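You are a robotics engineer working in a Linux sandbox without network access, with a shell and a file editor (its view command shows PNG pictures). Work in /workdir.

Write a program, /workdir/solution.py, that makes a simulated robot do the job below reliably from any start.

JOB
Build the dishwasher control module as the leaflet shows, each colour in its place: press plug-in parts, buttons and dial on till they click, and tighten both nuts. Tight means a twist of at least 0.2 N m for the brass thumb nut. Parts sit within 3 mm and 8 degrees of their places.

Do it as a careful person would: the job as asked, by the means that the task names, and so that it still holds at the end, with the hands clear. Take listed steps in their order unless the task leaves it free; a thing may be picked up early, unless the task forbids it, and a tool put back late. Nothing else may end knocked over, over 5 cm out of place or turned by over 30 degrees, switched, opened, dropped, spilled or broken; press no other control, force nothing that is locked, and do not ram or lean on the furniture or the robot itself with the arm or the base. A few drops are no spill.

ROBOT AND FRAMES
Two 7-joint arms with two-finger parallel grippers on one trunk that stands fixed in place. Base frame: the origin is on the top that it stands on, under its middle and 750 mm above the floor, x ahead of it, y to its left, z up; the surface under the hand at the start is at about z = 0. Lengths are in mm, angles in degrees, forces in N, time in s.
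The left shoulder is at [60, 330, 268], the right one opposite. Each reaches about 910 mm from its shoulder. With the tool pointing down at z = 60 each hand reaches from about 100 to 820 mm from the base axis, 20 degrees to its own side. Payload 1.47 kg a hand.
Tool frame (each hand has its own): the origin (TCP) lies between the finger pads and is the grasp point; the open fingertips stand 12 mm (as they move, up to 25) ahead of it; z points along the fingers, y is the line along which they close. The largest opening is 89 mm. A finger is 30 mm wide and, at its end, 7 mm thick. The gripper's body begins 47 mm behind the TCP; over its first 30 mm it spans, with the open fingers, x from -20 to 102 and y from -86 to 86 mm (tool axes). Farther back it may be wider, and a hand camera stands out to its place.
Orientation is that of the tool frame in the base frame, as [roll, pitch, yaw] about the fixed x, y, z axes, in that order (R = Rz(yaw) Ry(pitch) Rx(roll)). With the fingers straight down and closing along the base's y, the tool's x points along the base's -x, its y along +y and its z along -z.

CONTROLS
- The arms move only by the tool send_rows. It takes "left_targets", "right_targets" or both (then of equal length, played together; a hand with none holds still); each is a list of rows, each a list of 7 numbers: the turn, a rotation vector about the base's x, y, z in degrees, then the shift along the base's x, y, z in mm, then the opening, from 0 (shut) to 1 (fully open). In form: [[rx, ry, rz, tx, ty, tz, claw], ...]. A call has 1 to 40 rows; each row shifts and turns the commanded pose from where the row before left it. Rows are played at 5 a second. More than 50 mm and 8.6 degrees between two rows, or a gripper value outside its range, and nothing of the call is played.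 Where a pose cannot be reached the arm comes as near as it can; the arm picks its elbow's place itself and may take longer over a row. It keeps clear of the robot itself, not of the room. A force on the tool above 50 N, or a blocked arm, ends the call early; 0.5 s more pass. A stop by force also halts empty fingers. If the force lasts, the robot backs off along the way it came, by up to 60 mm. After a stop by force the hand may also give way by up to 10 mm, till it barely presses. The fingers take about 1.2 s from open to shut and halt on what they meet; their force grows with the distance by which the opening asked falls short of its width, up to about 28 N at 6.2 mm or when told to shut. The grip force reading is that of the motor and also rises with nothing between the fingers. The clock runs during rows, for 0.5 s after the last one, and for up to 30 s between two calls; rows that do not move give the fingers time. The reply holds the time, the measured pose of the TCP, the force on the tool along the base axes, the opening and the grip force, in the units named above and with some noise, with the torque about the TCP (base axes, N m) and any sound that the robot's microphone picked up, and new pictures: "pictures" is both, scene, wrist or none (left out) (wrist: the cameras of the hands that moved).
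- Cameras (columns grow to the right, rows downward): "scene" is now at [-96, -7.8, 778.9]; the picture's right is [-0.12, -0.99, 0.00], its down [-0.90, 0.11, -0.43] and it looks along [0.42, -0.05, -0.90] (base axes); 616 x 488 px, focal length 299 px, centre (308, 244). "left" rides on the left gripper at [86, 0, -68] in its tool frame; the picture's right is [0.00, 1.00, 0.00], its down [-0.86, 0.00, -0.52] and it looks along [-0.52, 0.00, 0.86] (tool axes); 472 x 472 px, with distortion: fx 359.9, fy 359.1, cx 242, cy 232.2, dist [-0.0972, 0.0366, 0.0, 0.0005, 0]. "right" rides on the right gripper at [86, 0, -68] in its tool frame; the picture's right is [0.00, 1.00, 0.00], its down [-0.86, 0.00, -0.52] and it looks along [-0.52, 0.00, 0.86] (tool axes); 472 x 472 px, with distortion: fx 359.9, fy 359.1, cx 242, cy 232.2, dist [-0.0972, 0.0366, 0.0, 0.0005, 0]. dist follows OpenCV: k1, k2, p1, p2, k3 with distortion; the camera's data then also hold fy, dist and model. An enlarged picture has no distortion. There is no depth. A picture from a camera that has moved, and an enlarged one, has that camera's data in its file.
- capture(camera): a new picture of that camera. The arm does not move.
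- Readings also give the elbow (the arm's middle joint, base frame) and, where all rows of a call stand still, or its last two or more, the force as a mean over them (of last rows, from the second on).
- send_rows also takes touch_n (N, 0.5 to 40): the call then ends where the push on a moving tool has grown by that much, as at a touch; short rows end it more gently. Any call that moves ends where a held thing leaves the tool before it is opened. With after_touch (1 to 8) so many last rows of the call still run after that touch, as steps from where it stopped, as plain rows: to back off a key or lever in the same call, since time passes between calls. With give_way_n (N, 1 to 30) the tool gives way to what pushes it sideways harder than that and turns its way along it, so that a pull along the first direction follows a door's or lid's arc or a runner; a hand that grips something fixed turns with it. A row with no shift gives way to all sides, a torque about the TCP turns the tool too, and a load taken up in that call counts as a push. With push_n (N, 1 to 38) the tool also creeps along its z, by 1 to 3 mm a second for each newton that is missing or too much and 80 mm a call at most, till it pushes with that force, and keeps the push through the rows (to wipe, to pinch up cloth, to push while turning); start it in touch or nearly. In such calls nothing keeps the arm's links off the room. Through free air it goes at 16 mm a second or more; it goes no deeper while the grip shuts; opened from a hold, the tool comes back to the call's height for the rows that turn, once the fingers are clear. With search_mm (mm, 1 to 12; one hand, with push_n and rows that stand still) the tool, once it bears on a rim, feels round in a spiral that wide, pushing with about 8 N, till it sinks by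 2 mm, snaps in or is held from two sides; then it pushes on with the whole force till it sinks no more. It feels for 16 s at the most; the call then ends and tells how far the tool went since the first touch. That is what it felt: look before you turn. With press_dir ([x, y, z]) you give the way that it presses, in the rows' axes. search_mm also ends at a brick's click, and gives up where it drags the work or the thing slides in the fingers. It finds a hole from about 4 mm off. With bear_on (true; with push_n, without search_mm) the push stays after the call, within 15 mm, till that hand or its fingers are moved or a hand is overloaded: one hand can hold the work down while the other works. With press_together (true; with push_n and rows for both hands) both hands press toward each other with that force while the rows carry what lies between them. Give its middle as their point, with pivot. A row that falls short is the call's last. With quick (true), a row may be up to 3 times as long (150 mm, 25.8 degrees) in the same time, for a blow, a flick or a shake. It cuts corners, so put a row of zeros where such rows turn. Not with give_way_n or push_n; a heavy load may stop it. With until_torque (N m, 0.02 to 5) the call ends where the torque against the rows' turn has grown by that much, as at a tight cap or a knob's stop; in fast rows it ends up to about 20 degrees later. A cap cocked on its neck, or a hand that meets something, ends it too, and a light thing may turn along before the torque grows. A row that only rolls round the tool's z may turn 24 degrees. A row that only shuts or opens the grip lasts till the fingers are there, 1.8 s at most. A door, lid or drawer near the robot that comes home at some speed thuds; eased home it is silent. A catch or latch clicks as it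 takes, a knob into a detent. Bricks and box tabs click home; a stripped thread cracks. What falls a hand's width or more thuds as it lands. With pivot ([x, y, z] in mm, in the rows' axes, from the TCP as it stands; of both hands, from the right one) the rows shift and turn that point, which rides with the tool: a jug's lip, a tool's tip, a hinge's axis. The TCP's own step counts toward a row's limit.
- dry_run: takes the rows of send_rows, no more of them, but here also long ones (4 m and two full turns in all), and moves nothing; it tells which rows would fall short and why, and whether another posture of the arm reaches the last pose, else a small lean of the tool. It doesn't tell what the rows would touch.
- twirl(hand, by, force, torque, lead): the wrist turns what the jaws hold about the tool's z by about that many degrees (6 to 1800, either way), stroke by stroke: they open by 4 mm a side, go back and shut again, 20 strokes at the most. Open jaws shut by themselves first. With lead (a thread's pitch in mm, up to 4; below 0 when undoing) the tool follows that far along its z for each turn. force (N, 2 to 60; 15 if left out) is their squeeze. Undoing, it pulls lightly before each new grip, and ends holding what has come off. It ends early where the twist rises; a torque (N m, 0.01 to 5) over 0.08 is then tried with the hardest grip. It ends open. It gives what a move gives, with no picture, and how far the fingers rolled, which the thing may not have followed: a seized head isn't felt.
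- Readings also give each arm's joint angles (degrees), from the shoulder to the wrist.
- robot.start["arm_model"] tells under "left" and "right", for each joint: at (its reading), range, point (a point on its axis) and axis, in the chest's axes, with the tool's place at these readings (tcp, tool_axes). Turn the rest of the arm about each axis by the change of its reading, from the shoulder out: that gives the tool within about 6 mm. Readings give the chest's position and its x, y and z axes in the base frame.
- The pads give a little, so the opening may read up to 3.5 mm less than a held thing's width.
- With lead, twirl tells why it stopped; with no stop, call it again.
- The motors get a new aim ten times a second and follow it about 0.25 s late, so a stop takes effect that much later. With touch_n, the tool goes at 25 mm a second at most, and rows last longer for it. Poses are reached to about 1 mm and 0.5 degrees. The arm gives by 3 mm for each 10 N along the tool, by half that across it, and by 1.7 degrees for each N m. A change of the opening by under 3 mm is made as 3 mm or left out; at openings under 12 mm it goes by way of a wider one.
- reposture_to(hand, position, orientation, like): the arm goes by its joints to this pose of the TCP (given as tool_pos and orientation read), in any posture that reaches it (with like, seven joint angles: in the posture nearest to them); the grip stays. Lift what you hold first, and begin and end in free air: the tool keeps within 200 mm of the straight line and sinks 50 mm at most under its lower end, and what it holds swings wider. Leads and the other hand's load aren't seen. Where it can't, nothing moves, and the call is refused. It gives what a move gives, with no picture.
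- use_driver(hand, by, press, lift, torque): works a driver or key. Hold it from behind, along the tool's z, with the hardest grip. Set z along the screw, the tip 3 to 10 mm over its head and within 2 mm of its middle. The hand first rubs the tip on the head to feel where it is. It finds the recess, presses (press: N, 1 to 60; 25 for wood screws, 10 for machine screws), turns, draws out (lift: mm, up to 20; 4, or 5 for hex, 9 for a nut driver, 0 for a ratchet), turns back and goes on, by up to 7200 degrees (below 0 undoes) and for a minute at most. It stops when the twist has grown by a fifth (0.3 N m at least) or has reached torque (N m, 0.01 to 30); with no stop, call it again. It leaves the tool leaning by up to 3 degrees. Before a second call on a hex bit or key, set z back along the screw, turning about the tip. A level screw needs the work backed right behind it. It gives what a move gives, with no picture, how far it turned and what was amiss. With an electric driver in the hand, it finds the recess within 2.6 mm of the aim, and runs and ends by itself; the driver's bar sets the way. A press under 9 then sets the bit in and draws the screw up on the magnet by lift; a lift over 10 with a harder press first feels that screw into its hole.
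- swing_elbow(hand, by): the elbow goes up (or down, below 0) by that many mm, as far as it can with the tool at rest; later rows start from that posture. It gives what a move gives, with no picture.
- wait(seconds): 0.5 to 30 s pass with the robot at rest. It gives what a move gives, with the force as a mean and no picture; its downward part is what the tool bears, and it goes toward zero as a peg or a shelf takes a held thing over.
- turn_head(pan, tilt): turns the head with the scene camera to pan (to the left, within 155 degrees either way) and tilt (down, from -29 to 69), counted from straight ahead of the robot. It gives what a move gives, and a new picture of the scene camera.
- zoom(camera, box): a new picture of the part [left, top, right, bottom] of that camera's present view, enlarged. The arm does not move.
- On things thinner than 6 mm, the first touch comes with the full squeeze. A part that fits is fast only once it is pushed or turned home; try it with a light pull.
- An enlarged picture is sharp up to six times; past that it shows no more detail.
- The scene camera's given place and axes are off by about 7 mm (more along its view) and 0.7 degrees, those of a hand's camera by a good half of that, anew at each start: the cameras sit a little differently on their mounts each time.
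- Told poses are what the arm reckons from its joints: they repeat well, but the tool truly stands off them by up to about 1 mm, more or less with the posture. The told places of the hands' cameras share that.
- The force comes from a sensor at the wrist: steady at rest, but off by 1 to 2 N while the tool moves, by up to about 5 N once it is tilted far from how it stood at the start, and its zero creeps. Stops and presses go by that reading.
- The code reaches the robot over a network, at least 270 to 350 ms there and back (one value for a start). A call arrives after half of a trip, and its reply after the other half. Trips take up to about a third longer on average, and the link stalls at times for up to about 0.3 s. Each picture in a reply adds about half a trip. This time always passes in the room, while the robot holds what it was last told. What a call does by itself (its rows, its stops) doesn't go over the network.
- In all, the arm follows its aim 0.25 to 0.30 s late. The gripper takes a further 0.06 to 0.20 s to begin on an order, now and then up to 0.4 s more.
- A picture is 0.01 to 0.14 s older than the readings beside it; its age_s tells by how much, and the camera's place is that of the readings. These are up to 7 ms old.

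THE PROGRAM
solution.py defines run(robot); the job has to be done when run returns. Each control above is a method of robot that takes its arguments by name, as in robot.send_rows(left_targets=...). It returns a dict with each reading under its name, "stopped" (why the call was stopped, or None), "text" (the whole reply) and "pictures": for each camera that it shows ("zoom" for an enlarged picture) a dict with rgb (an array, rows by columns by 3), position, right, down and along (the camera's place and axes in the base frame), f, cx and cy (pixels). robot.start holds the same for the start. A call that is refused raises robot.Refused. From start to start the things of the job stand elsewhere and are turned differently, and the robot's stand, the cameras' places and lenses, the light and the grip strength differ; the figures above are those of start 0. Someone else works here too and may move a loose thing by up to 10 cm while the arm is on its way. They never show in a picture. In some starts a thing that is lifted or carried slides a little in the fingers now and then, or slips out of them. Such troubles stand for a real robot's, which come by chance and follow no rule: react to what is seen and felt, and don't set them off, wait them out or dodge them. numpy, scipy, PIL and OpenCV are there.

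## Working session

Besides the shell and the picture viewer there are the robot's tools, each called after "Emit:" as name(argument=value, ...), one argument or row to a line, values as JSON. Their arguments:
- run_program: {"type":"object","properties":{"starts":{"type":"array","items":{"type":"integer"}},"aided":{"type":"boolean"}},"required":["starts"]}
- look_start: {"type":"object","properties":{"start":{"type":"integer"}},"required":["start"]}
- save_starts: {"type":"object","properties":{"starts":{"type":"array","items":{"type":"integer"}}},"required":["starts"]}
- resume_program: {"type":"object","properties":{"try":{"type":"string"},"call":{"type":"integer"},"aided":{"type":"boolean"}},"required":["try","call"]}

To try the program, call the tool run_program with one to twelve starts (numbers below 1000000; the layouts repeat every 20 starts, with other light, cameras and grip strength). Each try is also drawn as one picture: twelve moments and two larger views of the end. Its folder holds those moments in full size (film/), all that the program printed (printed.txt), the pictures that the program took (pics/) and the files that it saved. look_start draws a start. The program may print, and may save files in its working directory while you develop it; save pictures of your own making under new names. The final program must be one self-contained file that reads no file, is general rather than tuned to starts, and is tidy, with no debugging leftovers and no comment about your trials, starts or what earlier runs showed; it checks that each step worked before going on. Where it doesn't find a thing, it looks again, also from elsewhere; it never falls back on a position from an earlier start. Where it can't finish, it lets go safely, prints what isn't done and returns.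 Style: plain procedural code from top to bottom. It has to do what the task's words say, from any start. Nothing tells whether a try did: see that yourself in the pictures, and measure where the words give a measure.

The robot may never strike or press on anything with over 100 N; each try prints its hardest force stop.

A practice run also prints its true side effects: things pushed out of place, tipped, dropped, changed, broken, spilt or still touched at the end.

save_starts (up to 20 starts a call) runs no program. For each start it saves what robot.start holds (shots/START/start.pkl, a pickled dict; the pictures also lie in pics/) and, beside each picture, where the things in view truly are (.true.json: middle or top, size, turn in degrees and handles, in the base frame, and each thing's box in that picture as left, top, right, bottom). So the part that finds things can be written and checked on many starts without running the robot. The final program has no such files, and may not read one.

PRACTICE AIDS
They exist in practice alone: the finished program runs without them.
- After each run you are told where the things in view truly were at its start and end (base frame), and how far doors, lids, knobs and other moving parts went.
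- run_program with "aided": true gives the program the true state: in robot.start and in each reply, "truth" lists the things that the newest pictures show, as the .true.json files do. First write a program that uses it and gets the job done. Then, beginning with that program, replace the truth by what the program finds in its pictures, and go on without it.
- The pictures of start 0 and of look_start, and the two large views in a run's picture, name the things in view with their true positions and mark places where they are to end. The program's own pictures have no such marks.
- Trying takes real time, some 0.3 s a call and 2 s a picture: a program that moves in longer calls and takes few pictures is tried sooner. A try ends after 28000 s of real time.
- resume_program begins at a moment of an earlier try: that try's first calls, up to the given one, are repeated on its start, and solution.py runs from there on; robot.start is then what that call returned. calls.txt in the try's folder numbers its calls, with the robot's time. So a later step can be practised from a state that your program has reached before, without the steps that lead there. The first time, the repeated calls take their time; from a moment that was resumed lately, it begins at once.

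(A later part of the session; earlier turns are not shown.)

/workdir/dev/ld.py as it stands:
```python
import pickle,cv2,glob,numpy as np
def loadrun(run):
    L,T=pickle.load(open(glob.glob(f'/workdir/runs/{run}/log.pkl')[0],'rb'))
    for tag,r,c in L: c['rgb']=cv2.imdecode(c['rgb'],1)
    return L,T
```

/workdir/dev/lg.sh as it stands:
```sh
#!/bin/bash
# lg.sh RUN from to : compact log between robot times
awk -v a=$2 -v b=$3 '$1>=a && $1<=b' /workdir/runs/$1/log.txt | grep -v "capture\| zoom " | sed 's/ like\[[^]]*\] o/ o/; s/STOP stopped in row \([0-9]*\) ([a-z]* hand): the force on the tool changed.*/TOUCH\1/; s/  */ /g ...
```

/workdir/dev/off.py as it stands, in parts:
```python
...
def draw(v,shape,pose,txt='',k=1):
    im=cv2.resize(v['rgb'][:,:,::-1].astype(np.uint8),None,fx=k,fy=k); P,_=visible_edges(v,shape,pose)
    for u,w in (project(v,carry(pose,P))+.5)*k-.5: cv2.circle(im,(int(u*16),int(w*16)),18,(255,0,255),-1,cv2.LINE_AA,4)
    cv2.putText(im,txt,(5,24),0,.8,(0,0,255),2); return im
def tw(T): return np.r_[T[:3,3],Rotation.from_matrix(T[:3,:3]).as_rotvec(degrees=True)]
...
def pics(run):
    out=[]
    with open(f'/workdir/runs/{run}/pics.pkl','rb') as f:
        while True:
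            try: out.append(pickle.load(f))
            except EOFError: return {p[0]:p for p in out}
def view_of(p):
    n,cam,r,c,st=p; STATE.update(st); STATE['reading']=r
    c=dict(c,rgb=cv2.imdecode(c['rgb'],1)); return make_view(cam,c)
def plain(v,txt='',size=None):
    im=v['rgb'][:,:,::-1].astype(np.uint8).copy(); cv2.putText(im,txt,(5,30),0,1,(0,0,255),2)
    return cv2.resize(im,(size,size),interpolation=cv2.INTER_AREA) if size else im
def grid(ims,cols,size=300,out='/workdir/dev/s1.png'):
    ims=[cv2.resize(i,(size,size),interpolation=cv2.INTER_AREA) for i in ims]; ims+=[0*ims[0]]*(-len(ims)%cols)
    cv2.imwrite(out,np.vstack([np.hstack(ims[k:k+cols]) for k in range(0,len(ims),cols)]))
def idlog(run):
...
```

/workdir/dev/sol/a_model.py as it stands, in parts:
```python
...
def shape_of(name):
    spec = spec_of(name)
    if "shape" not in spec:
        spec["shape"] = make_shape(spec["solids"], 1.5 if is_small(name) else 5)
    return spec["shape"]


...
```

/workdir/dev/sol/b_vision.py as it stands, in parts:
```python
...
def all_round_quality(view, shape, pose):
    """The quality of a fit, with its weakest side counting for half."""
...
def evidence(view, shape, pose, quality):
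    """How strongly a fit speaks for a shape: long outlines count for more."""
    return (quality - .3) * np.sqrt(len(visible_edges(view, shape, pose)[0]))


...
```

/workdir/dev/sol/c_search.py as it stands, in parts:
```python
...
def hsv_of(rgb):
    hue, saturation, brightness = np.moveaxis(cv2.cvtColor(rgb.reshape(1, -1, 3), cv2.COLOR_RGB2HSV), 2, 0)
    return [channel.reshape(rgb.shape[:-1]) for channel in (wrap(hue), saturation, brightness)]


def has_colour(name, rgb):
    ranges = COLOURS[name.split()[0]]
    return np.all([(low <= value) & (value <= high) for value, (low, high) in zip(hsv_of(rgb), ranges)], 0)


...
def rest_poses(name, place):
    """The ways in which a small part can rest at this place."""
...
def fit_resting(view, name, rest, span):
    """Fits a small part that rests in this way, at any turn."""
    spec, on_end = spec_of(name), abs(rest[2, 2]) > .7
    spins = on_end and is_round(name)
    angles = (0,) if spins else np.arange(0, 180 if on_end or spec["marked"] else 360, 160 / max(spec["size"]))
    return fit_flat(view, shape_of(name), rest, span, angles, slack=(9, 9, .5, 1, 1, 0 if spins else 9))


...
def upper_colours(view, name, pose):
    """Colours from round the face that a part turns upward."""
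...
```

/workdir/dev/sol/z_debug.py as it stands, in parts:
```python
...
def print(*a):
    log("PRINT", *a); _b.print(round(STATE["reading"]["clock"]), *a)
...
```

```bash
cd /workdir && dev/lg.sh 017_start0 975 1260 140 | grep -v "surety\|repo 0" | head -120
```

```text
 979.7 measure_unit [ 259.4 -116.2 0. ] yaw144.3 lean0.0
 979.7 plan_grip fascia cost 2.3 right fit gap8 [ 283.4 -476.2 63. ] az-88 t0.0
 986.4 look_again fascia q0.84 [ 275.7 -476.4 8.4] yaw-88.5 lean0.4
 986.4 plan_grip fascia cost 1.7 right fit gap8 [ 284.1 -476.3 62.7] az-88 t-0.1
 989.9 #455 r send 1 [ 283.1 -476.2 147.7] az-88 t0.1 F[-0.8, -0.9, -0.1] o 28.4 
 991.5 #456 r send 4 [ 284.5 -476.3 94.6] az-88 t-0.2 F[-1.0, -0.9, 0.1] o 28.4 
 993.8 #457 r send 7 {touch_n: 4} [ 283.1 -475.8 68.9] az-89 t-0.1 F[-0.8, -1.0, -0.1] o 28.4 
 995.4 #458 r send 4 {touch_n: 4} [ 284.5 -476.9 63.1] az-88 t-0.1 F[-0.7, -1.1, 0.2] o 28.4 
 997.1 #459 r send 1 [ 284.5 -476.9 63.1] az-88 t-0.1 F[-1.1, -1.4, 0.1] Tz-0.06 o 12.1 
 998.9 #460 r send 5 [ 284.2 -476.3 147.6] az-88 t-0.1 F[-0.7, -1.4, -2.0] o 12.1 
 1003.1 check_hold fascia q0.79 [ 0.1 -0.3 0.1 0.3 0.2 0.2] slid q0.79 [ 0.1 -0.3 0.2 0.3 0.3 0.2]
 1003.1 seated_tool [ 254.2 -122.3 78.8] az145 t-0.2
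 1005.3 #463 r send 4 [ 253.8 -122.7 129. ] az145 t-0.5 F[-0.8, -1.2, -2.0] o 12.1 
 1006.6 #464 r send 2 [ 254.4 -122.2 122.5] az144 t-0.0 F[-0.8, -1.4, -1.5] o 12.1 
 1010.7 #465 r send 16 {touch_n: 5} [ 254.2 -122.2 101.7] az145 t-0.5 F[-0.8, -1.3, -1.5] o 12.1 
 1013.4 #466 r send 15 {touch_n: 6} [ 255. -122.4 89.2] az145 t-0.3 F[-0.7, -1.4, -1.6] o 12.1 TOUCH10
 1016.1 #467 r send 9 [ 253.8 -121.9 163.7] az145 t-0.3 F[-1.0, -1.1, -2.1] o 12.1 
 1016.1 check_hold fascia q0.79 [ 0.1 -0.2 0.2 -0. -0. -0.1] slid q0.80 [ 0.1 -0.1 0.4 -0. 0. -0.1]
 1016.1 PRINT Setback: the fascia didnt go down over the studs
 1016.1 == ROUND (fascia, 0, 0, 24)
 1016.1 plan_setting_down cost 1.6 [ 283.1 -476.5 69. ] az-88 t-0.2
 1022.5 #470 r send 4 [ 283.4 -476.2 98.6] az-88 t-0.4 F[-1.0, -1.5, -1.9] o 12.1 
 1025.2 #471 r send 9 {touch_n: 4} [ 283.3 -476.8 69.4] az-88 t-0.4 F[-0.8, -1.3, -1.7] o 12.1 
 1027.8 #472 r send 14 {touch_n: 2} [ 283.6 -476.7 63.2] az-88 t-0.2 F[-1.0, -1.1, -2.1] o 12.1 TOUCH9
 1029.4 #473 r send 1 [ 283.6 -476.7 62.9] az-88 t-0.1 F[-0.7, -1.1, -0.2] o 22.4 
 1031.2 #474 r send 5 [ 283.4 -476.1 147.7] az-88 t-0.1 F[-1.1, -1.4, 0.0] o 22.4 
 1036.2 #476 r send 1 [ 340.5 -220. 320.3] az0 t28.0 F[-0.8, -1.4, 0.0] Tz0.13 o 88.7 
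 1051.0 #484 l send 1 [340.6 440.5 319.7] az-0 t28.1 F[0.1, 0.6, 0.6] Tz-0.06 o 88.7 
 1056.8 find_large unit [ 259.7 -116.4 0.8] yaw144.5 lean0.0
 1056.8 find_large fascia [ 274.6 -475.3 8.8] yaw-88.4 lean0.0
 1056.8 plan_grip fascia cost 5.1 right fit gap8 [ 282.6 -475.1 63.1] az-88 t-0.0
 1075.7 measure_unit [ 259.2 -116.2 -0. ] yaw144.3 lean0.0
 1075.7 plan_grip fascia cost 2.3 right fit gap8 [ 282.6 -475.1 63.1] az-88 t-0.0
 1082.3 look_again fascia q0.83 [ 275. -476.2 8.6] yaw-88.3 lean0.4
 1082.3 plan_grip fascia cost 1.6 right fit gap8 [ 283.3 -476. 62.9] az-88 t-0.0
 1085.5 #496 r send 1 [ 282.7 -475.1 148.1] az-88 t0.0 F[-0.8, -1.0, 0.0] o 28.1 
 1087.1 #497 r send 4 [ 283.1 -475.5 95.1] az-89 t-0.1 F[-0.6, -1.3, 0.0] o 28.1 
 1089.4 #498 r send 7 {touch_n: 4} [ 283.4 -476.2 68.9] az-89 t-0.1 F[-1.0, -1.0, 0.1] o 28.1 
 1091.1 #499 r send 4 {touch_n: 4} [ 283.4 -476.2 62.3] az-88 t-0.1 F[-0.7, -1.1, 0.2] o 28.1 
 1092.7 #500 r send 1 [ 283.3 -476.2 62.3] az-88 t-0.1 F[-1.0, -0.9, 1.2] Tz-0.12 o 12.1 
 1094.6 #501 r send 5 [ 283.2 -475.7 147.7] az-88 t-0.1 F[-0.3, -1.4, -1.7] o 12.1 
 1098.8 check_hold fascia q0.56 [-0.1 -0. 0.2 0.2 -0.6 0.2] slid q0.78 [ 0.2 -0.1 1.3 0.3 0.2 0.2]
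 1098.8 seated_tool [ 254.4 -122.7 79. ] az144 t-0.2
 1101.1 #504 r send 4 [ 254.3 -122.6 129. ] az145 t-0.2 F[-0.6, -1.6, -1.6] o 12.1 
 1102.4 #505 r send 2 [ 254.6 -122.4 123. ] az144 t-0.4 F[-0.4, -1.3, -1.7] o 12.1 
 1106.5 #506 r send 16 {touch_n: 5} [ 254.5 -122.8 100. ] az145 t-0.2 F[-0.8, -1.1, -1.8] o 12.1 
 1109.2 #507 r send 14 {touch_n: 6} [ 255.3 -122.9 88. ] az144 t-0.1 F[0.8, -2.6, -1.8] Tz0.03 o 12.1 TOUCH9
 1111.8 #508 r send 9 [ 253.7 -122.5 164.4] az144 t-0.2 F[-0.8, -1.0, -2.1] o 12.1 
 1111.8 check_hold fascia q0.69 [-0.2 -0.1 -0.3 -0.2 -0. -0.1] slid q0.79 [-0.1 -0.2 -0.8 -0.1 -0. -0.1]
 1111.8 PRINT Setback: the fascia didnt go down over the studs
 1111.8 == ROUND (fascia, 0, 0, 24)
 1111.8 plan_setting_down cost 1.6 [ 283.1 -476.2 68.2] az-88 t-0.2
 1118.4 #511 r send 4 [ 283.7 -476.1 98.2] az-88 t-0.2 F[-0.6, -0.9, -1.9] o 12.1 
 1121.0 #512 r send 9 {touch_n: 4} [ 282.8 -475.7 68.8] az-88 t-0.2 F[-1.0, -1.1, -2.0] o 12.1 
 1123.5 #513 r send 14 {touch_n: 2} [ 283.3 -476.1 62.8] az-88 t-0.2 F[-1.0, -0.8, -1.6] o 12.1 TOUCH8
 1124.8 #514 r send 1 [ 283.5 -476.2 62.9] az-88 t-0.2 F[-1.0, -0.9, 0.4] o 22.4 
 1126.7 #515 r send 5 [ 282.7 -475.5 147.7] az-88 t-0.2 F[-0.8, -1.4, 0.0] o 22.4 
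 1131.5 #517 r send 1 [ 300.4 -159.9 319.2] az0 t28.1 F[-0.6, -1.1, -0.2] Tz0.1 o 88.7 
 1148.1 find_large unit [ 259.1 -116.3 0.1] yaw144.3 lean0.0
 1148.1 find_large fascia [ 274.6 -476.1 7.7] yaw-88.1 lean0.0
 1148.1 plan_grip fascia cost 5.1 right fit gap8 [ 282.6 -475.9 62.1] az-88 t-0.0
 1167.2 measure_unit [ 259.5 -116.3 -0. ] yaw144.3 lean0.0
 1167.2 plan_grip fascia cost 2.3 right fit gap8 [ 282.6 -475.9 62.1] az-88 t-0.0
 1173.6 look_again fascia q0.84 [ 275. -476.3 8.5] yaw-88.2 lean0.3
 1173.6 plan_grip fascia cost 1.6 right fit gap8 [ 283.3 -476.1 62.8] az-88 t-0.0
 1176.6 #536 r send 1 [ 282.4 -475.1 146.6] az-88 t0.2 F[-0.7, -0.8, 0.0] o 27.5 
 1178.3 #537 r send 4 [ 283.4 -476.1 94.7] az-88 t-0.4 F[-0.7, -1.2, 0.3] o 27.5 
 1180.5 #538 r send 7 {touch_n: 4} [ 283.9 -476.6 68.9] az-88 t0.1 F[-0.7, -1.0, 0.3] o 27.5 
 1182.2 #539 r send 4 {touch_n: 4} [ 283.2 -476.5 63.7] az-88 t0.1 F[-0.6, -1.3, 0.0] o 27.5 
 1183.9 #540 r send 1 [ 283.1 -476.5 63.8] az-88 t0.2 F[-0.7, -1.3, 0.4] o 12.1 
 1185.7 #541 r send 5 [ 282.8 -476.3 148.1] az-88 t0.0 F[-0.8, -0.9, -2.1] o 12.1 
 1189.9 check_hold fascia q0.28 [ 0.3 0. 0. 0.3 -0.3 -0.1] slid q0.78 [ 0.4 -0. 6.1 0.1 0.1 0.3]
 1189.9 seated_tool [ 254.5 -122.8 85.3] az145 t-0.1
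 1191.9 #544 r send 3 [ 254.3 -123.2 135.4] az144 t-0.1 F[-0.4, -1.3, -1.9] o 12.1 
 1193.2 #545 r send 2 [ 254.4 -122.6 129.4] az145 t0.1 F[-0.2, -1.0, -1.7] o 12.1 
 1197.2 #546 r send 16 {touch_n: 5} [ 255.1 -122.5 106.2] az145 t-0.1 F[-0.5, -0.9, -1.8] o 12.1 
 1199.8 #547 send_rows EXC Setback the fascia slipped out of the fingers {}
 1199.8 at [[ 255.1 -122. 95.4] az144 t-0.1] stopped in row 9 (right hand): the force on the tool changed by as much as was asked; the comma
 1199.8 PRINT Setback: the fascia slipped out of the fingers
 1199.8 == ROUND (fascia, 0, 0, 24)
 1201.2 #548 r send 2 [ 255.3 -122.2 109.8] az144 t-0.2 F[-0.8, -1.5, -0.1] o 0.0 
 1207.9 #550 r send 1 [255.4 -99.5 320. ] az-0 t28.2 F[-0.2, -1.5, -0.1] Tz0.14 o 88.7 
 1225.8 find_large unit None
 1225.8 find_large fascia [ 258.8 -116.4 23.9] yaw144.2 lean0.1
 1244.8 identify [ 384 -602] -> blue cap q0.88 [ 382.9 -600.3 14.5] yaw-0.0 lean0.2
 1244.8 identify [ 378 -440] -> nut q0.63 [ 376.3 -440.5 15.6] yaw0.0 lean0.3
 1244.8 identify [ 426 -574] -> dial q0.69 [ 422.2 -572.4 17.4] yaw-0.0 lean0.1
 1244.8 identify [ 398 -528] -> red cap q0.83 [ 399.1 -528.1 14.5] yaw-0.0 lean0.2
 1250.8 identify [ 420 -376] -> nut q0.60 [ 417.8 -376. 15.8] yaw0.0 lean0.6
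 1250.8 identify [ 360 -306] -> white cap q0.47 [ 360.7 -304.4 6.4] yaw-0.0 lean0.6
 1250.8 identify [ 410 -306] -> green cap q0.86 [ 411.5 -304.7 6.4] yaw-0.0 lean0.1
 1259.3 identify [200 146] -> None
 1259.3 identify [418 146] -> None
```

```bash
cd /workdir && dev/lg.sh 017_start13 305 335 140 | grep -v "surety\|repo 0" | tail -12; echo; dev/lg.sh 017_start17 380 440 140 | grep -v "surety\|repo 0" | head -30; echo;  dev/lg.sh 017_start19 1685 1760 140 | grep -v "surety\|repo 0\|identify" | head -24; echo; for s in 0 4 7 11 13 14 16 17 18 19; do grep -A4 "check_hold \(board\|fascia\)" runs/017_start$s/log.txt | grep "touch_n': 6" | cut -c1-150; done
```

```text
 321.3 check_hold board q0.61 [-0.2 -0.8 0. -0.5 -0. 0.1] slid q0.61 [-0.3 -0.8 0.1 -0.4 -0.1 0.1]
 321.3 seated_tool [211.6 -94. 53.4] az171 t0.0
 324.0 #162 r send 4 [211.1 -95. 103.1] az171 t0.0 F[0.1, -0.5, -2.6] o 33.9 
 325.3 #163 r send 2 [212. -93.2 97.7] az171 t0.1 F[0.3, -0.2, -2.4] o 33.9 
 327.2 #164 r send 16 {touch_n: 5} [211.8 -93.7 94.7] az171 t0.1 F[0.4, -0.1, -2.1] o 33.9 TOUCH5
 329.5 #165 r send 6 [211.9 -94.3 138.5] az171 t0.1 F[0.2, -0.6, -2.7] o 33.9 
 329.5 check_hold board q0.63 [ 0.1 -0. 0. -0. 0.1 0. ] slid q0.63 [ 0. -0. 0.1 -0. 0.1 0. ]
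 329.5 PRINT Setback: the board didnt go down over the studs
 329.5 == ROUND (board, 0, 0, 18)
 329.5 dry ok
 329.5 dry ok
 329.5 plan_setting_down cost 5.9 [250.8 289.6 49.8] az0 t-0.1

 382.2 #215 r send 7 {touch_n: 4} [251.5 290.4 49.3] az-0 t0.0 F[0.3, 0.3, 0.2] o 50.2 
 383.7 #216 r send 3 {touch_n: 4} [251.5 289.5 43.2] az0 t0.0 F[0.3, 0.4, 0.2] o 50.2 
 385.4 #217 r send 1 [251.5 289.6 43.3] az0 t0.0 F[0.0, 0.4, 0.6] o 33.8 
 387.2 #218 r send 5 [251.4 289.6 128.8] az0 t0.0 F[-0.1, 0.4, -1.7] o 33.8 
 390.2 check_hold board q0.43 [ 0.8 -0.1 0.1 0.1 -1.2 0.1] slid q0.64 [ 0.6 -0.2 3.5 -0.2 0.9 0. ]
 390.2 seated_tool [ 244.2 -103.4 56.2] az52 t-0.9
 392.7 #221 r send 4 [ 244.1 -103. 106.1] az52 t-0.8 F[0.1, 0.0, -1.6] o 33.8 
 393.9 #222 r send 2 [ 244.2 -103.1 100.3] az52 t-0.9 F[0.0, 0.0, -1.8] o 33.8 
 398.0 #223 r send 16 {touch_n: 5} [ 244.4 -103.1 77.7] az52 t-0.9 F[0.1, 0.3, -1.8] o 33.8 
 400.7 #224 r send 14 {touch_n: 6} [ 244.6 -102.9 64.4] az52 t-1.1 F[0.3, 0.1, -1.8] o 33.8 TOUCH9
 403.4 #225 r send 9 [ 243.9 -103.9 141.1] az52 t-1.1 F[0.0, 0.2, -1.7] o 33.8 
 403.4 check_hold board q0.36 [ 0.7 -0.1 -0. -0.3 -0.3 -0.4] slid q0.64 [-0.4 0.2 6.9 -0. 1.1 -0.1]
 403.4 PRINT Setback: the board didnt go down over the studs
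 403.4 == ROUND (board, 0, 0, 18)
 403.4 dry ok
 403.4 dry ok
 403.4 plan_setting_down cost 5.7 [252.1 290.3 60. ] az0 t-2.1
 407.6 #227 reposture_to EXC Setback the board slipped out of the fingers {position: array([252., 290., 145.]), like: array([72., 40., -0., 
 407.6 at [[264.9 256.2 161.1] az6 t-2.3] stopped (right hand): the held thing left the tool; the commanded pose is now the measured one Non
 407.6 PRINT Setback: the board slipped out of the fingers
 407.6 == ROUND (board, 0, 0, 18)
 412.6 #229 r send 1 [ 255.3 -100. 319.5] az-0 t27.9 F[0.5, 0.6, 0.7] Tz-0.05 o 88.9 
 430.5 find_large unit [ 246.4 -105.7 0.7] yaw-38.0 lean0.0
 430.5 find_large board [263.2 268. 10.7] yaw-85.4 lean0.0
 430.5 find_large fascia [ 262.8 -451.2 7.2] yaw-91.6 lean0.0
 430.5 identify [400 182] -> white plug q0.87 [397.1 183.3 17.1] yaw90.6 lean0.2
 430.5 identify [400 226] -> yellow plug q0.82 [397. 227.5 17. ] yaw90.2 lean0.2
 430.5 identify [198 146] -> None
 430.5 identify [350 186] -> fuse q0.62 [348.8 187.1 17. ] yaw-0.0 lean0.9

 1690.8 #904 r send 7 [227.5 -94.7 162.6] az131 t0.1 F[0.6, -1.1, -1.0] Tz0.03 o 12.0 
 1690.8 check_hold fascia q0.30 [ 0.3 -0. 0. -0.2 -0. 0. ] slid q0.68 [ 0.1 -0.2 3.3 0.1 -0. -0. ]
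 1690.8 seated_tool [227.1 -94. 81.8] az131 t0.0
 1693.1 #906 r send 4 [227.4 -93.9 132.1] az131 t0.1 F[0.8, -0.9, -1.1] Tz0.03 o 12.0 
 1694.3 #907 r send 2 [227.3 -93.6 125.3] az131 t0.1 F[0.9, -1.0, -1.2] Tz0.03 o 12.0 
 1698.4 #908 r send 16 {touch_n: 5} [227.1 -93.6 104.4] az131 t0.1 F[0.8, -1.1, -1.0] o 12.0 
 1701.6 #909 r send 15 {touch_n: 6} [226.8 -94. 87.4] az130 t0.1 F[0.5, -1.3, -1.1] Tz0.09 o 12.0 TOUCH12
 1704.2 #910 r send 9 [227.2 -93.9 166.1] az131 t0.1 F[0.6, -1.1, -1.0] Tz0.03 o 12.0 
 1704.2 check_hold fascia q0.28 [-0.1 -0. 0. 0.1 0.3 -0.1] slid q0.69 [-0.1 0.1 4.8 -0.2 0.1 -0. ]
 1704.2 PRINT Setback: the fascia didnt go down over the studs
 1704.2 == ROUND (fascia, 0, 0, 24)
 1704.2 plan_setting_down cost 1.9 [ 266.9 -455.3 76.2] az270 t-0.0
 1708.3 #912 r send 11 [227.1 -93. 400.2] az131 t0.1 F[0.5, -1.0, -1.2] o 12.0 
 1709.8 #913 reposture_to EXC Setback the fascia slipped out of the fingers {position: array([ 267., -455., 400.]), like: array([-31., -43.,
 1709.8 at [[ 242.5 -108.4 401.9] az120 t0.2] stopped (right hand): the held thing left the tool; the commanded pose is now the measured one
 1709.8 PRINT Setback: the fascia slipped out of the fingers
 1709.8 == ROUND (fascia, 0, 0, 24)
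 1715.7 #915 r send 1 [ 300.6 -159.9 319.7] az-0 t27.9 F[1.0, -1.9, 0.9] Tz0.16 o 88.8 
 1729.5 #923 l send 1 [300.6 500.1 320.3] az-0 t27.8 F[0.2, 0.5, -0.8] Tz-0.08 o 88.8 
 1735.2 find_large unit None
 1735.2 find_large fascia [282.2 -76.1 32.6] yaw102.7 lean16.4
```

```bash
cd /workdir && dev/lg.sh 017_start17 555 720 150 | grep -v "surety\|repo 0" | cut -c1-150 | awk '!/touch_n: 4/' | head -90
```

```text
 557.4 seated_tool [213.4 -25.3 55.4] az142 t0.3
 559.1 #302 l send 4 [214. -25. 87.] az142 t0.4 F[0.2, -0.5, -0.2] o 16.0 
 559.1 check_hold relay q0.65 [ 1.6 -0.4 0.1 0. 0. -0. ] slid q0.74 [ 0.5 -0.3 1.8 0. 2.1 -0. ]
 559.1 check_seat relay q0.63 [ 1. -0.4 -0.3]
 559.1 seated_tool [215.5 -26.9 55.4] az142 t0.3
 561.4 #304 l send 3 [215. -27.4 69.7] az142 t-0.1 F[0.3, -0.4, -0.2] o 16.0 
 563.1 #305 l send 4 {touch_n: 3} [215.5 -26.8 63.6] az142 t0.5 F[0.6, -0.5, -0.1] o 16.0 
 564.8 #306 l send 15 {touch_n: 3} [215.7 -26.8 62.5] az142 t0.6 F[0.5, -0.7, -0.4] o 16.0 TOUCH4
 574.5 #307 l send 2 {push_n: 14, search_mm: 3} [212.5 -25.2 59.3] az142 t-0.7 F[0.1, -0.1, 1.7] o 16.0 STOP stopped in row 2 (left hand): it sank and
 575.8 #308 l send 2 [212.3 -25.7 79.3] az142 t-0.8 F[0.2, -0.6, -0.3] o 16.0 
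 575.8 seated_tool [215.5 -26.9 55.4] az142 t0.3
 577.1 #309 l send 2 [215.1 -27.3 87.6] az142 t0.3 F[-0.3, -0.4, -0.4] o 16.0 
 577.1 check_hold relay q0.65 [ 0.1 0.1 0. -0. 0. 0. ] slid q0.75 [-1.1 0.1 1.7 -0. 2.2 0. ]
 577.1 check_seat relay q0.56 [-0.7 -0.2 -0.1]
 577.1 seated_tool [214.8 -26.8 55.5] az142 t0.3
 579.5 #311 l send 3 [215.5 -26. 69.3] az142 t0.3 F[0.2, -0.6, -0.2] o 16.0 
 581.0 #312 l send 3 {touch_n: 3} [214.8 -27.2 64.5] az142 t0.2 F[0.2, -0.6, -0.2] o 16.0 
 582.5 #313 l send 16 {touch_n: 3} [214.8 -26.9 63.6] az142 t0.2 F[-0.1, -0.7, -0.1] o 16.0 TOUCH4
 594.2 #314 l send 2 {push_n: 14, search_mm: 3} [212.2 -26.1 59.5] az142 t-0.7 F[0.1, -0.4, 0.9] o 16.0 STOP stopped in row 2 (left hand): it sank and
 595.7 #315 l send 2 [212.1 -26.2 79.6] az142 t-0.8 F[0.5, -0.6, -0.2] o 16.0 
 595.7 seated_tool [214.8 -26.8 55.5] az142 t0.3
 597.0 #316 l send 2 [214.3 -26.6 87.2] az142 t0.5 F[0.5, -0.8, -0.2] o 16.0 
 597.0 check_hold relay q0.64 [-0.1 -0. 0. 0. 0. -0. ] slid q0.76 [-1.6 -0. 2.1 -0. 2.1 -0. ]
 597.0 check_seat relay q0.57 [ 0.1 -0. -0. ]
 597.0 seated_tool [214.8 -26.9 55.5] az142 t0.3
 600.1 #318 l send 3 [214.7 -28.1 69.8] az142 t-0.0 F[0.0, -0.7, -0.2] o 16.0 
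 601.7 #319 l send 4 {touch_n: 3} [215.1 -26.7 63.8] az142 t0.5 F[0.1, -0.7, 0.0] o 16.0 
 603.1 #320 l send 15 {touch_n: 3} [215.2 -26.9 63.3] az142 t0.5 F[0.1, -0.7, 0.1] o 16.0 TOUCH3
 614.9 #321 l send 2 {push_n: 14, search_mm: 3} [211.7 -25.9 59.5] az142 t-1.2 F[0.4, -0.3, 1.9] o 16.0 STOP stopped in row 2 (left hand): it sank and
 616.1 #322 l send 2 [211.7 -26.3 79.3] az142 t-1.2 F[-0.2, -0.9, -0.3] o 16.0 
 616.1 PRINT Setback: the relay didnt find its seat
 616.1 == ROUND (relay, -72, 42, 22)
 616.1 plan_setting_down cost 1.3 [291.8 70.3 39.6] az180 t-0.0
 617.9 #323 l send 3 [211.9 -26. 110.1] az142 t-1.2 F[0.1, -0.9, -0.4] o 16.0 
 621.2 #325 l send 4 [291. 70. 69.4] az180 t-0.1 F[0.2, -0.8, -0.3] o 16.0 
 625.9 #327 l send 14 {touch_n: 2} [292.3 69.4 36.3] az180 t-0.1 F[0.3, -0.7, 0.2] o 16.0 TOUCH6
 627.4 #328 l send 1 [292.3 69.4 36.2] az180 t-0.1 F[0.4, -0.6, -0.2] o 25.8 
 629.3 #329 l send 5 [292.3 70.3 121. ] az180 t0.2 F[0.1, -0.8, -0.1] o 25.8 
 629.3 plan_grip relay cost 0.0 left fit gap5 [290.6 69.1 33.4] az180 t0.0
 630.8 #330 l send 2 [290.6 68.6 118.4] az180 t0.2 F[0.3, -0.6, 0.2] o 25.8 
 630.8 identify [291. 69.] -> relay q0.90 [292. 69.3 11.2] yaw-0.0 lean0.4
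 630.8 plan_grip relay cost 0.0 left fit gap5 [292. 69.3 33.5] az180 t0.0
 633.8 #332 l send 1 [290.7 68.7 118.4] az180 t0.2 F[0.3, -0.7, -0.1] o 25.8 
 635.4 #333 l send 4 [291.2 69.5 65.6] az180 t-0.3 F[0.4, -0.7, 0.0] o 25.8 
 640.8 #336 l send 1 [292.3 68.5 33.3] az180 t-0.2 F[0.4, -0.8, 0.1] o 16.0 
 642.8 #337 l send 5 [292. 68.8 117.8] az180 t-0.2 F[0.3, -0.7, -0.1] o 16.0 
 645.2 seated_tool [213.5 -26.3 55.1] az142 t0.4
 647.7 #339 l send 4 [213.1 -27.2 87.5] az142 t0.1 F[0.0, -0.8, 0.0] o 16.0 
 647.7 check_hold relay q0.63 [-0.3 -0.1 -0.1 0. 0. -0. ] slid q0.75 [ 1. -0.2 -2.1 0. 3.5 -0. ]
 647.7 check_seat relay q0.57 [0.1 0.2 0.1]
 647.7 seated_tool [213.5 -26. 55. ] az142 t0.4
 650.1 #341 l send 3 [213.6 -25.7 69.3] az142 t0.6 F[0.0, -0.8, -0.1] o 16.0 
 651.8 #342 l send 4 {touch_n: 3} [213.6 -25.6 63.7] az141 t0.2 F[0.1, -0.7, -0.1] o 16.0 
 654.0 #343 l send 15 {touch_n: 3} [213.8 -25.9 59.1] az142 t0.3 F[0.1, -0.8, 0.1] o 16.0 TOUCH7
 663.5 #344 l send 2 {push_n: 14, search_mm: 3} [215.4 -26.9 56.6] az142 t1.5 F[0.0, -0.4, 1.8] o 16.0 STOP stopped in row 2 (left hand): it sank and 
 666.0 #345 l send 8 {push_n: 22} [215.4 -26.9 56.1] az142 t1.2 F[-0.8, -0.2, 20.9] o 16.0 
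 668.0 #346 l send 6 {push_n: 1} [213.8 -25.1 56.5] az142 t1.1 F[1.4, -3.0, 2.1] o 16.0 
 669.4 #347 l send 1 [213. -23.7 55.7] az142 t1.3 F[0.0, -0.5, 0.2] o 22.0 
 670.8 #348 l send 3 [212.8 -24.1 80.6] az142 t1.5 F[0.2, -0.8, 0.0] o 22.0 
 672.1 #349 l send 2 [213.4 -26. 82.8] az142 t0.0 F[0.3, -0.6, 0.1] o 22.0 
 673.6 #350 l send 1 [213.4 -26. 82.8] az142 t0.0 F[0.1, -0.6, 0.1] o 0.0 
 677.9 #351 l send 19 {touch_n: 3} [214. -26.2 69.2] az142 t0.0 F[0.3, -0.5, 0.6] o 0.0 TOUCH18
 680.8 #352 l send 10 {push_n: 31} [214.7 -27.9 67.7] az142 t-0.1 F[-0.7, 0.1, 31.2] o 0.0 snap 
 683.3 #353 l send 8 {push_n: 1} [211.9 -21.2 68.5] az142 t1.3 F[-0.6, -0.7, 1.3] o 0.0 
 683.3 add_to_unit DONE (relay, -72, 42, 22) clicked True
 685.1 #354 l send 5 [212.1 -21.3 153.1] az142 t1.2 F[0.0, -0.9, 0.1] o 0.0 
 685.1 == ROUND (relay, -38, 42, 22)
 685.1 plan_grip relay cost 1.1 left fit gap5 [349.1 291. 41.4] az-90 t0.0
 687.9 identify [349. 291.] -> relay q0.76 [349.2 290.8 19.5] yaw91.1 lean0.3
 687.9 plan_grip relay cost 0.0 left fit gap5 [349.2 290.8 41.8] az-89 t0.0
 691.4 #357 l send 1 [349.1 290.8 125.9] az-90 t-0.1 F[0.3, -0.8, 0.0] o 25.8 
 693.1 #358 l send 4 [349.1 291.1 74. ] az-89 t0.0 F[0.2, -0.7, 0.2] o 25.8 
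 698.8 #361 l send 1 [349.5 291. 42.3] az-89 t0.0 F[0.3, -0.7, 0.4] o 16.0 
 700.7 #362 l send 5 [348.8 291.2 127.3] az-89 t0.0 F[0.3, -0.8, 0.2] o 16.0 
 702.4 #363 reposture_to EXC Setback the relay slipped out of the fingers {position: array([240., -47., 141.]), like: array([ 65., -3., -0., 136., 0.,
 702.4 at [[355.4 259.2 131. ] az-84 t-0.2] stopped (left hand): the held thing left the tool; the commanded pose is now the measured one thud
 702.4 PRINT Setback: the relay slipped out of the fingers
 702.4 == ROUND (relay, -38, 42, 22)
 702.4 plan_grip relay cost 1.8 left tip gap5 [348.4 463.6 28.6] az221 t-10.0
 705.4 identify [356. 470.] -> relay q0.92 [355.8 469.7 8.2] yaw131.3 lean90.6
 705.4 plan_grip relay cost 0.7 left tip gap5 [348.5 463.2 28.7] az221 t-10.0
 709.1 #366 l send 1 [348.5 463.2 113.5] az221 t-10.1 F[0.2, -0.7, -0.1] o 30.0 
 710.7 #367 l send 4 [348.3 463.5 60.7] az221 t-10.0 F[0.0, -0.4, 0.2] o 30.0 
 716.2 #370 l send 1 [348.3 463.2 28.6] az222 t-10.0 F[0.7, -0.6, 0.0] o 20.1 
 718.0 #371 l send 5 [348.1 462.5 113.9] az222 t-10.0 F[-0.2, -0.6, 0.0] o 20.1 
 718.0 plan_setting_down cost 4.9 [305. 78.7 33.2] az210 t66.0
```

```bash
cd /workdir && dev/lg.sh 017_start13 1905 1990 150 | grep -v "surety\|repo 0" | awk '!/touch_n: 4/' | grep -v "^.*send [0-9]* \[" | head -40; echo; dev/lg.sh 017_start17 1960 2200 150 | grep  "PRINT\|identify\|plan_grip\|at \[\|find_large" | head -40; echo; dev/lg.sh 017_start19 620 1100 130 | grep  "PRINT\|identify\|plan_grip\|at \[\|find_large" | head -90
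```

```text
 1905.5 == ROUND (dial, 92, -42, 50.5)
 1905.5 plan_grip dial cost 16.0 right fit gap5 [ 432.6 -556.4 36.6] az180 t0.0
 1915.9 identify [ 433. -556.] -> dial q0.72 [ 432. -556.8 18. ] yaw0.0 lean0.9
 1915.9 plan_grip dial cost 11.1 right fit gap5 [ 432. -556.8 37. ] az225 t0.0
 1923.5 identify [ 432. -557.] -> dial q0.68 [ 432.7 -557. 17.6] yaw-0.0 lean0.2
 1923.5 plan_grip dial cost 13.2 right fit gap5 [ 432.7 -557. 36.7] az270 t0.0
 1931.3 identify [ 433. -557.] -> dial q0.66 [ 433.1 -556.1 17.1] yaw-0.0 lean0.6
 1931.3 plan_grip dial cost 15.6 right fit gap5 [ 433.1 -556.1 36.2] az180 t0.0
 1939.8 identify [ 433. -556.] -> dial q0.71 [ 431.9 -556.8 18. ] yaw-0.0 lean0.8
 1939.8 plan_grip dial cost 11.1 right fit gap5 [ 431.9 -556.8 37. ] az225 t0.0
 1939.8 PRINT Setback: no grip on the dial held good
 1939.8 == ROUND (dial, 92, -42, 50.5)
 1939.8 plan_grip dial cost 11.1 right fit gap5 [ 431.9 -556.8 37. ] az225 t0.0
 1948.0 identify [ 432. -557.] -> dial q0.67 [ 432.6 -556.8 17.5] yaw-0.0 lean0.3
 1948.0 plan_grip dial cost 15.2 right fit gap5 [ 432.6 -556.8 36.7] az255 t0.0
 1968.3 seated_tool [267.5 -9.5 78.8] az-10 t0.3
 1970.0 check_hold dial q0.70 [-0.1 -0.8 -0.1 -0. -0. -0. ] slid q0.75 [ 0.5 -0.8 -0.8 -0. -0.6 0. ]
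 1970.0 check_seat dial q0.64 [ 0.7 0.8 -0. ]
 1970.0 seated_tool [266.8 -9.5 78.6] az-10 t0.3
 1974.6 #916 r send 4 {touch_n: 3} [267.1 -9.8 87.8] az-10 t0.3 F[1.1, -0.4, 0.1] Tz-0.03 o 27.9 TOUCH4
 1982.0 #917 r send 2 {push_n: 14, search_mm: 3} [265.3 -11.2 80.7] az-11 t1.0 F[1.2, -0.7, 0.6] o 27.9 STOP stopped in row 2 (right hand): it sank an
 1984.6 #918 r send 8 {push_n: 14} [265.9 -10.9 79.1] az-11 t1.2 F[1.1, -2.3, 14.2] o 27.9 snap 
 1986.8 #919 r send 6 {push_n: 1} [265.9 -10.8 79.2] az-11 t1.0 F[1.5, 0.1, 0.2] Tz-0.03 o 27.9 
 1988.1 add_to_unit DONE (dial, 92, -42, 50.5) clicked True

 1961.0 identify [ 373. -525.] -> dial q0.70 [ 373.3 -524.8 17.1] yaw-0.0 lean0.1
 1961.0 plan_grip dial cost 0.0 right fit gap5 [ 373.3 -524.8 36.3] az240 t0.0
 1972.6 at [[ 373.3 -524. 121.7] az240 t0.1] stopped in row 5 (right hand): the held thing left the tool; the commanded pose is now the measured one N
 1972.6 PRINT Setback: the dial slipped out of the fingers
 1997.3 find_large unit [ 241.2 -105.5 0.2] yaw-36.4 lean0.0
 1997.3 identify [128 -14] -> None
 1997.3 identify [568 64] -> None
 1997.3 identify [570 86] -> dial q0.47 [583.7 89.6 11.6] yaw-0.0 lean24.4
 2014.4 identify [ 414 -492] -> dial q0.62 [ 413.6 -480.7 19.9] yaw-1.2 lean159.6
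 2014.4 plan_grip dial cost 7.5 right tip gap5 [ 412.5 -481.8 36.3] az225 t-3.0
 2020.3 identify [ 414. -481.] -> dial q0.64 [ 412.7 -482.9 18. ] yaw-0.0 lean178.9
 2020.3 plan_grip dial cost 0.3 right tip gap5 [ 409.2 -483.8 35.7] az195 t-3.0
 2046.6 plan_grip dial cost 1.9 right tip gap5 [ 349.1 -418.9 35. ] az268 t-3.0
 2049.9 identify [ 349. -410.] -> None
 2049.9 PRINT Setback: the dial isnt where it was
 2049.9 plan_grip dial cost 97.8 left move gap5 [577.6 93.1 30. ] az-30 t45.0
 2060.0 identify [584. 90.] -> None
 2060.0 PRINT Setback: the dial isnt where it was
 2088.7 find_large unit [ 241. -105.4 0.3] yaw-36.5 lean0.0
 2102.5 identify [ 348 -400] -> dial q0.66 [ 348.1 -400.5 21.9] yaw-1.0 lean87.1
 2102.5 plan_grip dial cost 1.3 right tip gap5 [ 347.9 -408.6 34.4] az269 t-3.0
 2105.9 identify [ 348. -400.] -> dial q0.57 [ 347.7 -398.6 21.3] yaw-0.7 lean159.7
 2105.9 plan_grip dial cost 0.0 right tip gap5 [ 347.7 -400.2 35. ] az270 t-3.0
 2131.7 plan_grip dial cost 2.3 right tip gap5 [ 316. -417.3 35. ] az239 t-3.0
 2135.5 identify [ 321. -410.] -> dial q0.71 [ 323.2 -408.2 17. ] yaw0.0 lean0.2
 2135.5 plan_grip dial cost 0.1 right fit gap5 [ 323.2 -408.2 36.2] az240 t0.0
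 2167.3 PRINT The module is built.

 647.0 plan_grip relay cost 100.0
 647.0 plan_grip display cost 100.0
 647.0 plan_grip relay cost 30.4 left move gap5 [396.1 425.8 36.4] az88 t0.0
 651.9 identify [396. 420.] -> None
 651.9 PRINT Setback: the relay isnt where it was
 651.9 plan_grip relay cost 100.0
 651.9 plan_grip display cost 24.1 left move gap5 [396.8 386. 33.7] az0 t0.0
 656.7 identify [397. 386.] -> display q0.86 [397.4 386. 20.1] yaw90.0 lean0.3
 656.7 plan_grip relay cost 100.0
 656.7 plan_grip display cost 26.0 left move gap2.5 [397.4 386. 34.4] az-0 t0.0
 686.0 plan_grip relay cost 34.2 left move gap5 [414.5 381.5 38.9] az178 t-15.0
 691.6 identify [417. 381.] -> None
 691.6 PRINT Setback: the relay isnt where it was
 691.6 plan_grip relay cost 31.7 left move gap5 [199.5 157. 39.2] az92 t0.0
 697.2 identify [199. 157.] -> None
 697.2 PRINT Setback: the relay isnt where it was
 697.2 plan_grip relay cost 40.7 left move gap5 [231.8 420.5 36.9] az183 t0.0
 703.5 identify [221. 420.] -> None
 703.5 PRINT Setback: the relay isnt where it was
 703.5 plan_grip relay cost 33.5 left move gap5 [202.3 428.7 39.1] az90 t-15.0
 709.4 identify [202. 420.] -> None
 709.4 PRINT Setback: the relay isnt where it was
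 744.3 find_large unit [233. -88.9 0.3] yaw130.7 lean0.0
 744.3 find_large fascia [ 259.4 -455.4 7.9] yaw-90.0 lean0.0
 744.3 identify [408 180] -> white plug q0.88 [396.7 181.7 19.1] yaw90.4 lean0.3
 761.0 identify [454 268] -> None
 767.6 identify [ 410 -578] -> dial q0.60 [ 405.2 -574. 17.4] yaw-0.0 lean0.5
 767.6 identify [ 354 -564] -> None
 767.6 identify [ 424 -590] -> None
 774.8 identify [ 422 -386] -> None
 774.8 identify [ 422 -310] -> None
 784.7 identify [420 198] -> yellow plug q0.57 [417.4 212.5 18.1] yaw7.3 lean158.3
 784.7 identify [328 56] -> None
 784.7 identify [194 148] -> None
 784.7 identify [314 48] -> None
 784.7 identify [340 62] -> None
 784.7 identify [206 146] -> None
 797.7 identify [406 308] -> None
 797.7 identify [356 274] -> None
 797.7 identify [364 284] -> None
 797.7 identify [410 324] -> buzzer q0.58 [397.9 319.1 17.2] yaw-4.8 lean8.8
 807.8 identify [ 422 -486] -> None
 807.8 identify [ 342 -546] -> None
 807.8 identify [ 366 -558] -> blue cap q0.82 [ 355.6 -549.1 16.2] yaw-0.5 lean7.7
 807.8 identify [ 338 -574] -> None
 807.8 identify [ 410 -492] -> None
 807.8 identify [ 376 -490] -> None
 807.8 identify [ 338 -560] -> None
 807.8 identify [ 338 -534] -> None
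 807.8 identify [ 338 -586] -> None
 807.8 identify [ 426 -470] -> None
 807.8 identify [ 338 -522] -> None
 807.8 identify [ 378 -478] -> None
 807.8 identify [ 0 -728] -> buzzer q0.61 [ -4.2 -739.7 12. ] yaw-0.1 lean64.9
 807.8 identify [ 356 -492] -> red cap q0.71 [ 365.8 -480.3 15.5] yaw-6.0 lean12.7
 828.5 identify [ 374 -364] -> None
 828.5 identify [ 410 -308] -> None
 828.5 identify [ 354 -346] -> white cap q0.88 [ 366.9 -352.1 16.1] yaw0.6 lean10.5
 828.5 identify [ 408 -382] -> green cap q0.63 [ 418.9 -372.4 15.5] yaw5.8 lean17.4
 842.9 identify [358 180] -> fuse q0.62 [348.7 186. 17. ] yaw-0.0 lean1.1
 842.9 identify [426 144] -> None
 842.9 identify [298 54] -> None
 842.9 identify [414 150] -> None
 842.9 identify [396 156] -> None
 842.9 identify [308 148] -> None
 842.9 identify [414 178] -> None
 842.9 identify [260 148] -> None
 842.9 identify [272 144] -> None
 842.9 identify [218 146] -> None
 842.9 identify [248 150] -> None
 842.9 identify [296 148] -> None
 842.9 identify [408 162] -> None
 842.9 identify [424 194] -> None
 842.9 identify [320 146] -> None
 842.9 identify [344 148] -> None
 842.9 identify [284 146] -> None
 842.9 identify [332 146] -> None
 842.9 identify [370 146] -> None
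 842.9 identify [388 146] -> None
 842.9 identify [236 148] -> None
 842.9 identify [184 156] -> None
 842.9 identify [356 146] -> None
 842.9 identify [402 144] -> None
 842.9 identify [358 170] -> None
 842.9 identify [412 190] -> None
 842.9 identify [352 158] -> None
 842.9 identify [426 156] -> None
 842.9 identify [196 160] -> None
 842.9 identify [300 76] -> None
 842.9 identify [326 44] -> None
```

```bash
cd /workdir && dev/lg.sh 017_start19 0 650 120 | grep  "PRINT\|identify.*q0\|ROUND\|at \[" | head -70; echo ...;  dev/lg.sh 017_start19 850 1200 120 | grep  "PRINT\|identify.*q0\|ROUND\|at \[" | head -50
```

```text
 2.4 == ROUND (board, 0, 0, 18)
 95.0 identify [400 384] -> display q0.87 [396.8 386. 19.5] yaw90.0 lean0.6
 95.0 identify [398 182] -> white plug q0.72 [396.7 181.9 17.1] yaw90.3 lean0.3
 95.0 identify [418 212] -> yellow plug q0.73 [417.2 212.2 14.1] yaw8.1 lean90.0
 95.0 identify [464 272] -> blue plug q0.84 [466. 270.4 6. ] yaw9.0 lean89.3
 95.0 identify [396 318] -> buzzer q0.69 [396.9 320.1 16.4] yaw-0.0 lean0.3
 95.0 identify [350 340] -> relay q0.79 [348.7 342.2 19.1] yaw90.8 lean0.6
 95.0 identify [350 290] -> buzzer q0.62 [348.8 288.7 17. ] yaw89.9 lean90.2
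 95.0 identify [350 184] -> fuse q0.69 [348.7 186.3 17.1] yaw-0.0 lean1.0
 111.1 identify [374 482] -> relay q0.76 [374.5 482.1 8.1] yaw134.1 lean90.6
 117.6 identify [ 354 -550] -> blue cap q0.77 [ 355.1 -549.1 14.6] yaw0.0 lean0.5
 121.1 identify [ 366 -352] -> white cap q0.78 [ 366. -352. 14.7] yaw0.0 lean0.4
 121.1 identify [ 418 -372] -> green cap q0.76 [ 417.1 -371.9 14.6] yaw0.0 lean0.3
 121.1 identify [ 420 -292] -> nut q0.56 [ 419.6 -292.2 7.8] yaw-0.0 lean0.4
 121.1 identify [ 366 -482] -> red cap q0.69 [ 365. -481.1 14.5] yaw0.0 lean0.3
 121.1 identify [ 410 -474] -> nut q0.57 [ 408.6 -473. 15.5] yaw-0.0 lean0.1
 134.7 identify [548 64] -> white plug q0.47 [552.9 62.4 9.8] yaw-35.6 lean106.2
 141.5 identify [372 250] -> fuse q0.56 [368. 255.9 14. ] yaw-143.2 lean90.2
 148.0 identify [ 406 -578] -> dial q0.50 [ 405.3 -574.5 17.3] yaw-0.0 lean0.4
 185.0 identify [198 154] -> relay q0.48 [200.2 156.8 18.8] yaw90.1 lean87.2
 185.0 identify [550 18] -> white plug q0.52 [550. 24.3 5.9] yaw88.1 lean89.7
 185.0 identify [188 154] -> relay q0.49 [199.5 157. 18.1] yaw90.0 lean82.5
 185.0 identify [550 74] -> white plug q0.49 [551.9 72.5 10.3] yaw-5.9 lean89.8
 224.6 identify [418 382] -> relay q0.49 [417. 385.6 17.4] yaw88.3 lean13.8
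 224.6 identify [184 244] -> nut q0.46 [192.6 249.2 24.7] yaw78.9 lean111.9
 224.6 identify [418 366] -> relay q0.52 [417.1 381.4 16.7] yaw-46.2 lean79.8
 256.9 identify [202 420] -> relay q0.49 [202.2 420. 19.5] yaw-0.4 lean169.3
 256.9 identify [224 422] -> relay q0.48 [220.8 420. 19.1] yaw3.0 lean160.8
 256.9 identify [390 420] -> relay q0.46 [395.9 419.8 19.8] yaw-128.9 lean98.0
 422.4 identify [ 504 -154] -> dial q0.46 [ 499.5 -156. 14. ] yaw-1.2 lean89.8
 494.1 == ROUND (relay, -72, 42, 22)
 506.9 identify [349. 342.] -> relay q0.77 [348.6 341.6 19.3] yaw91.0 lean0.3
 565.0 == ROUND (relay, -38, 42, 22)
 570.8 identify [375. 482.] -> relay q0.90 [374.1 482.4 8. ] yaw134.3 lean90.6
 597.6 == ROUND (relay, -38, 42, 22)
 601.8 identify [290. 220.] -> relay q0.80 [287.2 215.7 19. ] yaw149.3 lean0.6
 647.0 == ROUND (relay, -4, 42, 22)
...
 911.2 identify [360 248] -> fuse q0.56 [369.1 256.5 14.1] yaw-143.6 lean89.7
 911.2 identify [354 304] -> relay q0.56 [350.8 289.7 19.5] yaw-27.5 lean85.7
 1056.5 PRINT Setback: the relay wasnt found
 1056.5 == ROUND (relay, -4, 42, 22)
 1093.3 identify [328 74] -> display q0.73 [320.5 70.5 10.9] yaw30.2 lean0.5
 1109.1 identify [398 184] -> white plug q0.73 [396.8 181.9 17.1] yaw91.2 lean0.3
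 1109.1 identify [418 212] -> yellow plug q0.80 [417.4 212.3 14.2] yaw8.2 lean90.7
 1109.1 identify [464 270] -> blue plug q0.73 [466.2 270.4 6. ] yaw10.4 lean90.7
 1109.1 identify [348 290] -> relay q0.68 [349. 290.2 19. ] yaw90.7 lean0.9
 1109.1 identify [396 318] -> buzzer q0.63 [397.1 320.1 16.4] yaw-0.0 lean0.6
 1109.1 identify [350 186] -> fuse q0.61 [348.8 186.2 17. ] yaw-0.0 lean0.9
 1123.9 identify [ 354 -552] -> blue cap q0.73 [ 355.3 -549.4 14.5] yaw-0.0 lean0.2
 1123.9 identify [ 406 -576] -> dial q0.58 [ 405.3 -574.5 17. ] yaw0.0 lean1.5
 1128.9 identify [ 366 -352] -> white cap q0.85 [ 366.3 -352. 14.6] yaw-0.0 lean0.2
 1128.9 identify [ 418 -372] -> green cap q0.77 [ 417.4 -372. 14.6] yaw0.0 lean0.2
 1128.9 identify [ 408 -476] -> nut q0.58 [ 408.8 -472.9 15.6] yaw-0.0 lean0.4
 1128.9 identify [ 364 -486] -> red cap q0.64 [ 365.4 -481.1 14.6] yaw0.0 lean0.3
 1136.0 identify [ 420 -292] -> nut q0.60 [ 419.9 -292.8 7.7] yaw-0.0 lean0.5
 1144.3 identify [372 252] -> fuse q0.61 [369. 256.9 14. ] yaw-142.8 lean90.1
 1147.9 identify [349. 290.] -> relay q0.76 [348.9 290.3 19.3] yaw89.1 lean0.5
 1192.9 == ROUND (fuse, -76, 0, 22)
 1197.3 identify [349. 186.] -> fuse q0.72 [349.2 186.1 17.3] yaw-0.0 lean0.7
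```

```bash
cd /workdir && cat > dev/t30.py <<'E'
exec(open('/workdir/dev/off.py').read())
P=pics('017_start19'); ims=[]
for n,pl,res in idlog('017_start19'):
    if np.hypot(*(pl-(350,292)))<15:
        v=view_of(P[n]); print(n,pl,res)
        ims.append(plain(v,res[:12]))
        if len(ims)==1:
            for kind in ('relay','buzzer'):
                for rest in rest_poses(kind,pl):
                    q,pose=fit_resting(v,kind,rest,8); aq=all_round_quality(v,shape_of(kind),pose); col=upper_colours(v,kind,pose)
                    print(kind,round(q,2),round(aq,2),round(evidence(v,shape_of(kind),pose,aq),2),has_colour(kind,col).mean(),np.median(np.array(hsv_of(col)),1),tw(pose))
                    ims.append(draw(v,shape_of(kind),pose,kind))
grid(ims,4,330)
E
OMP_NUM_THREADS=1 python3 dev/t30.py
```

```text
47 [350. 290.] buzzer q0.62 [348.8 288.7  17. ] yaw89.9 lean90.2
relay 0.64 0.54 2.56 1.0 [ 28.71   0.72 232.16] [348.56 290.03  19.12   0.06   1.01  89.92]
relay 0.49 0.3 -0.05 1.0 [ 28.08   0.69 228.22] [351.42 289.79  16.03  69.71  69.29  69.41]
relay 0.51 0.34 0.44 1.0 [ 28.4    0.73 226.03] [348.59 290.65  18.11 -68.66  68.94  70.64]
buzzer 0.57 0.43 1.07 0.3611111111111111 [27.34  0.65 83.7 ] [353.27 288.69  16.47   0.45  -0.19   0.  ]
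buzzer 0.7 0.62 2.81 1.0 [26.9   0.35 83.84] [348.82 288.72  16.96  69.45  69.38  69.17]
482 [364. 296.] None
486 [354. 304.] relay q0.56 [350.8 289.7  19.5] yaw-27.5 lean85.7
614 [348. 290.] relay q0.68 [349.  290.2  19. ] yaw90.7 lean0.9
632 [349. 290.] relay q0.76 [348.9 290.3  19.3] yaw89.1 lean0.5
```

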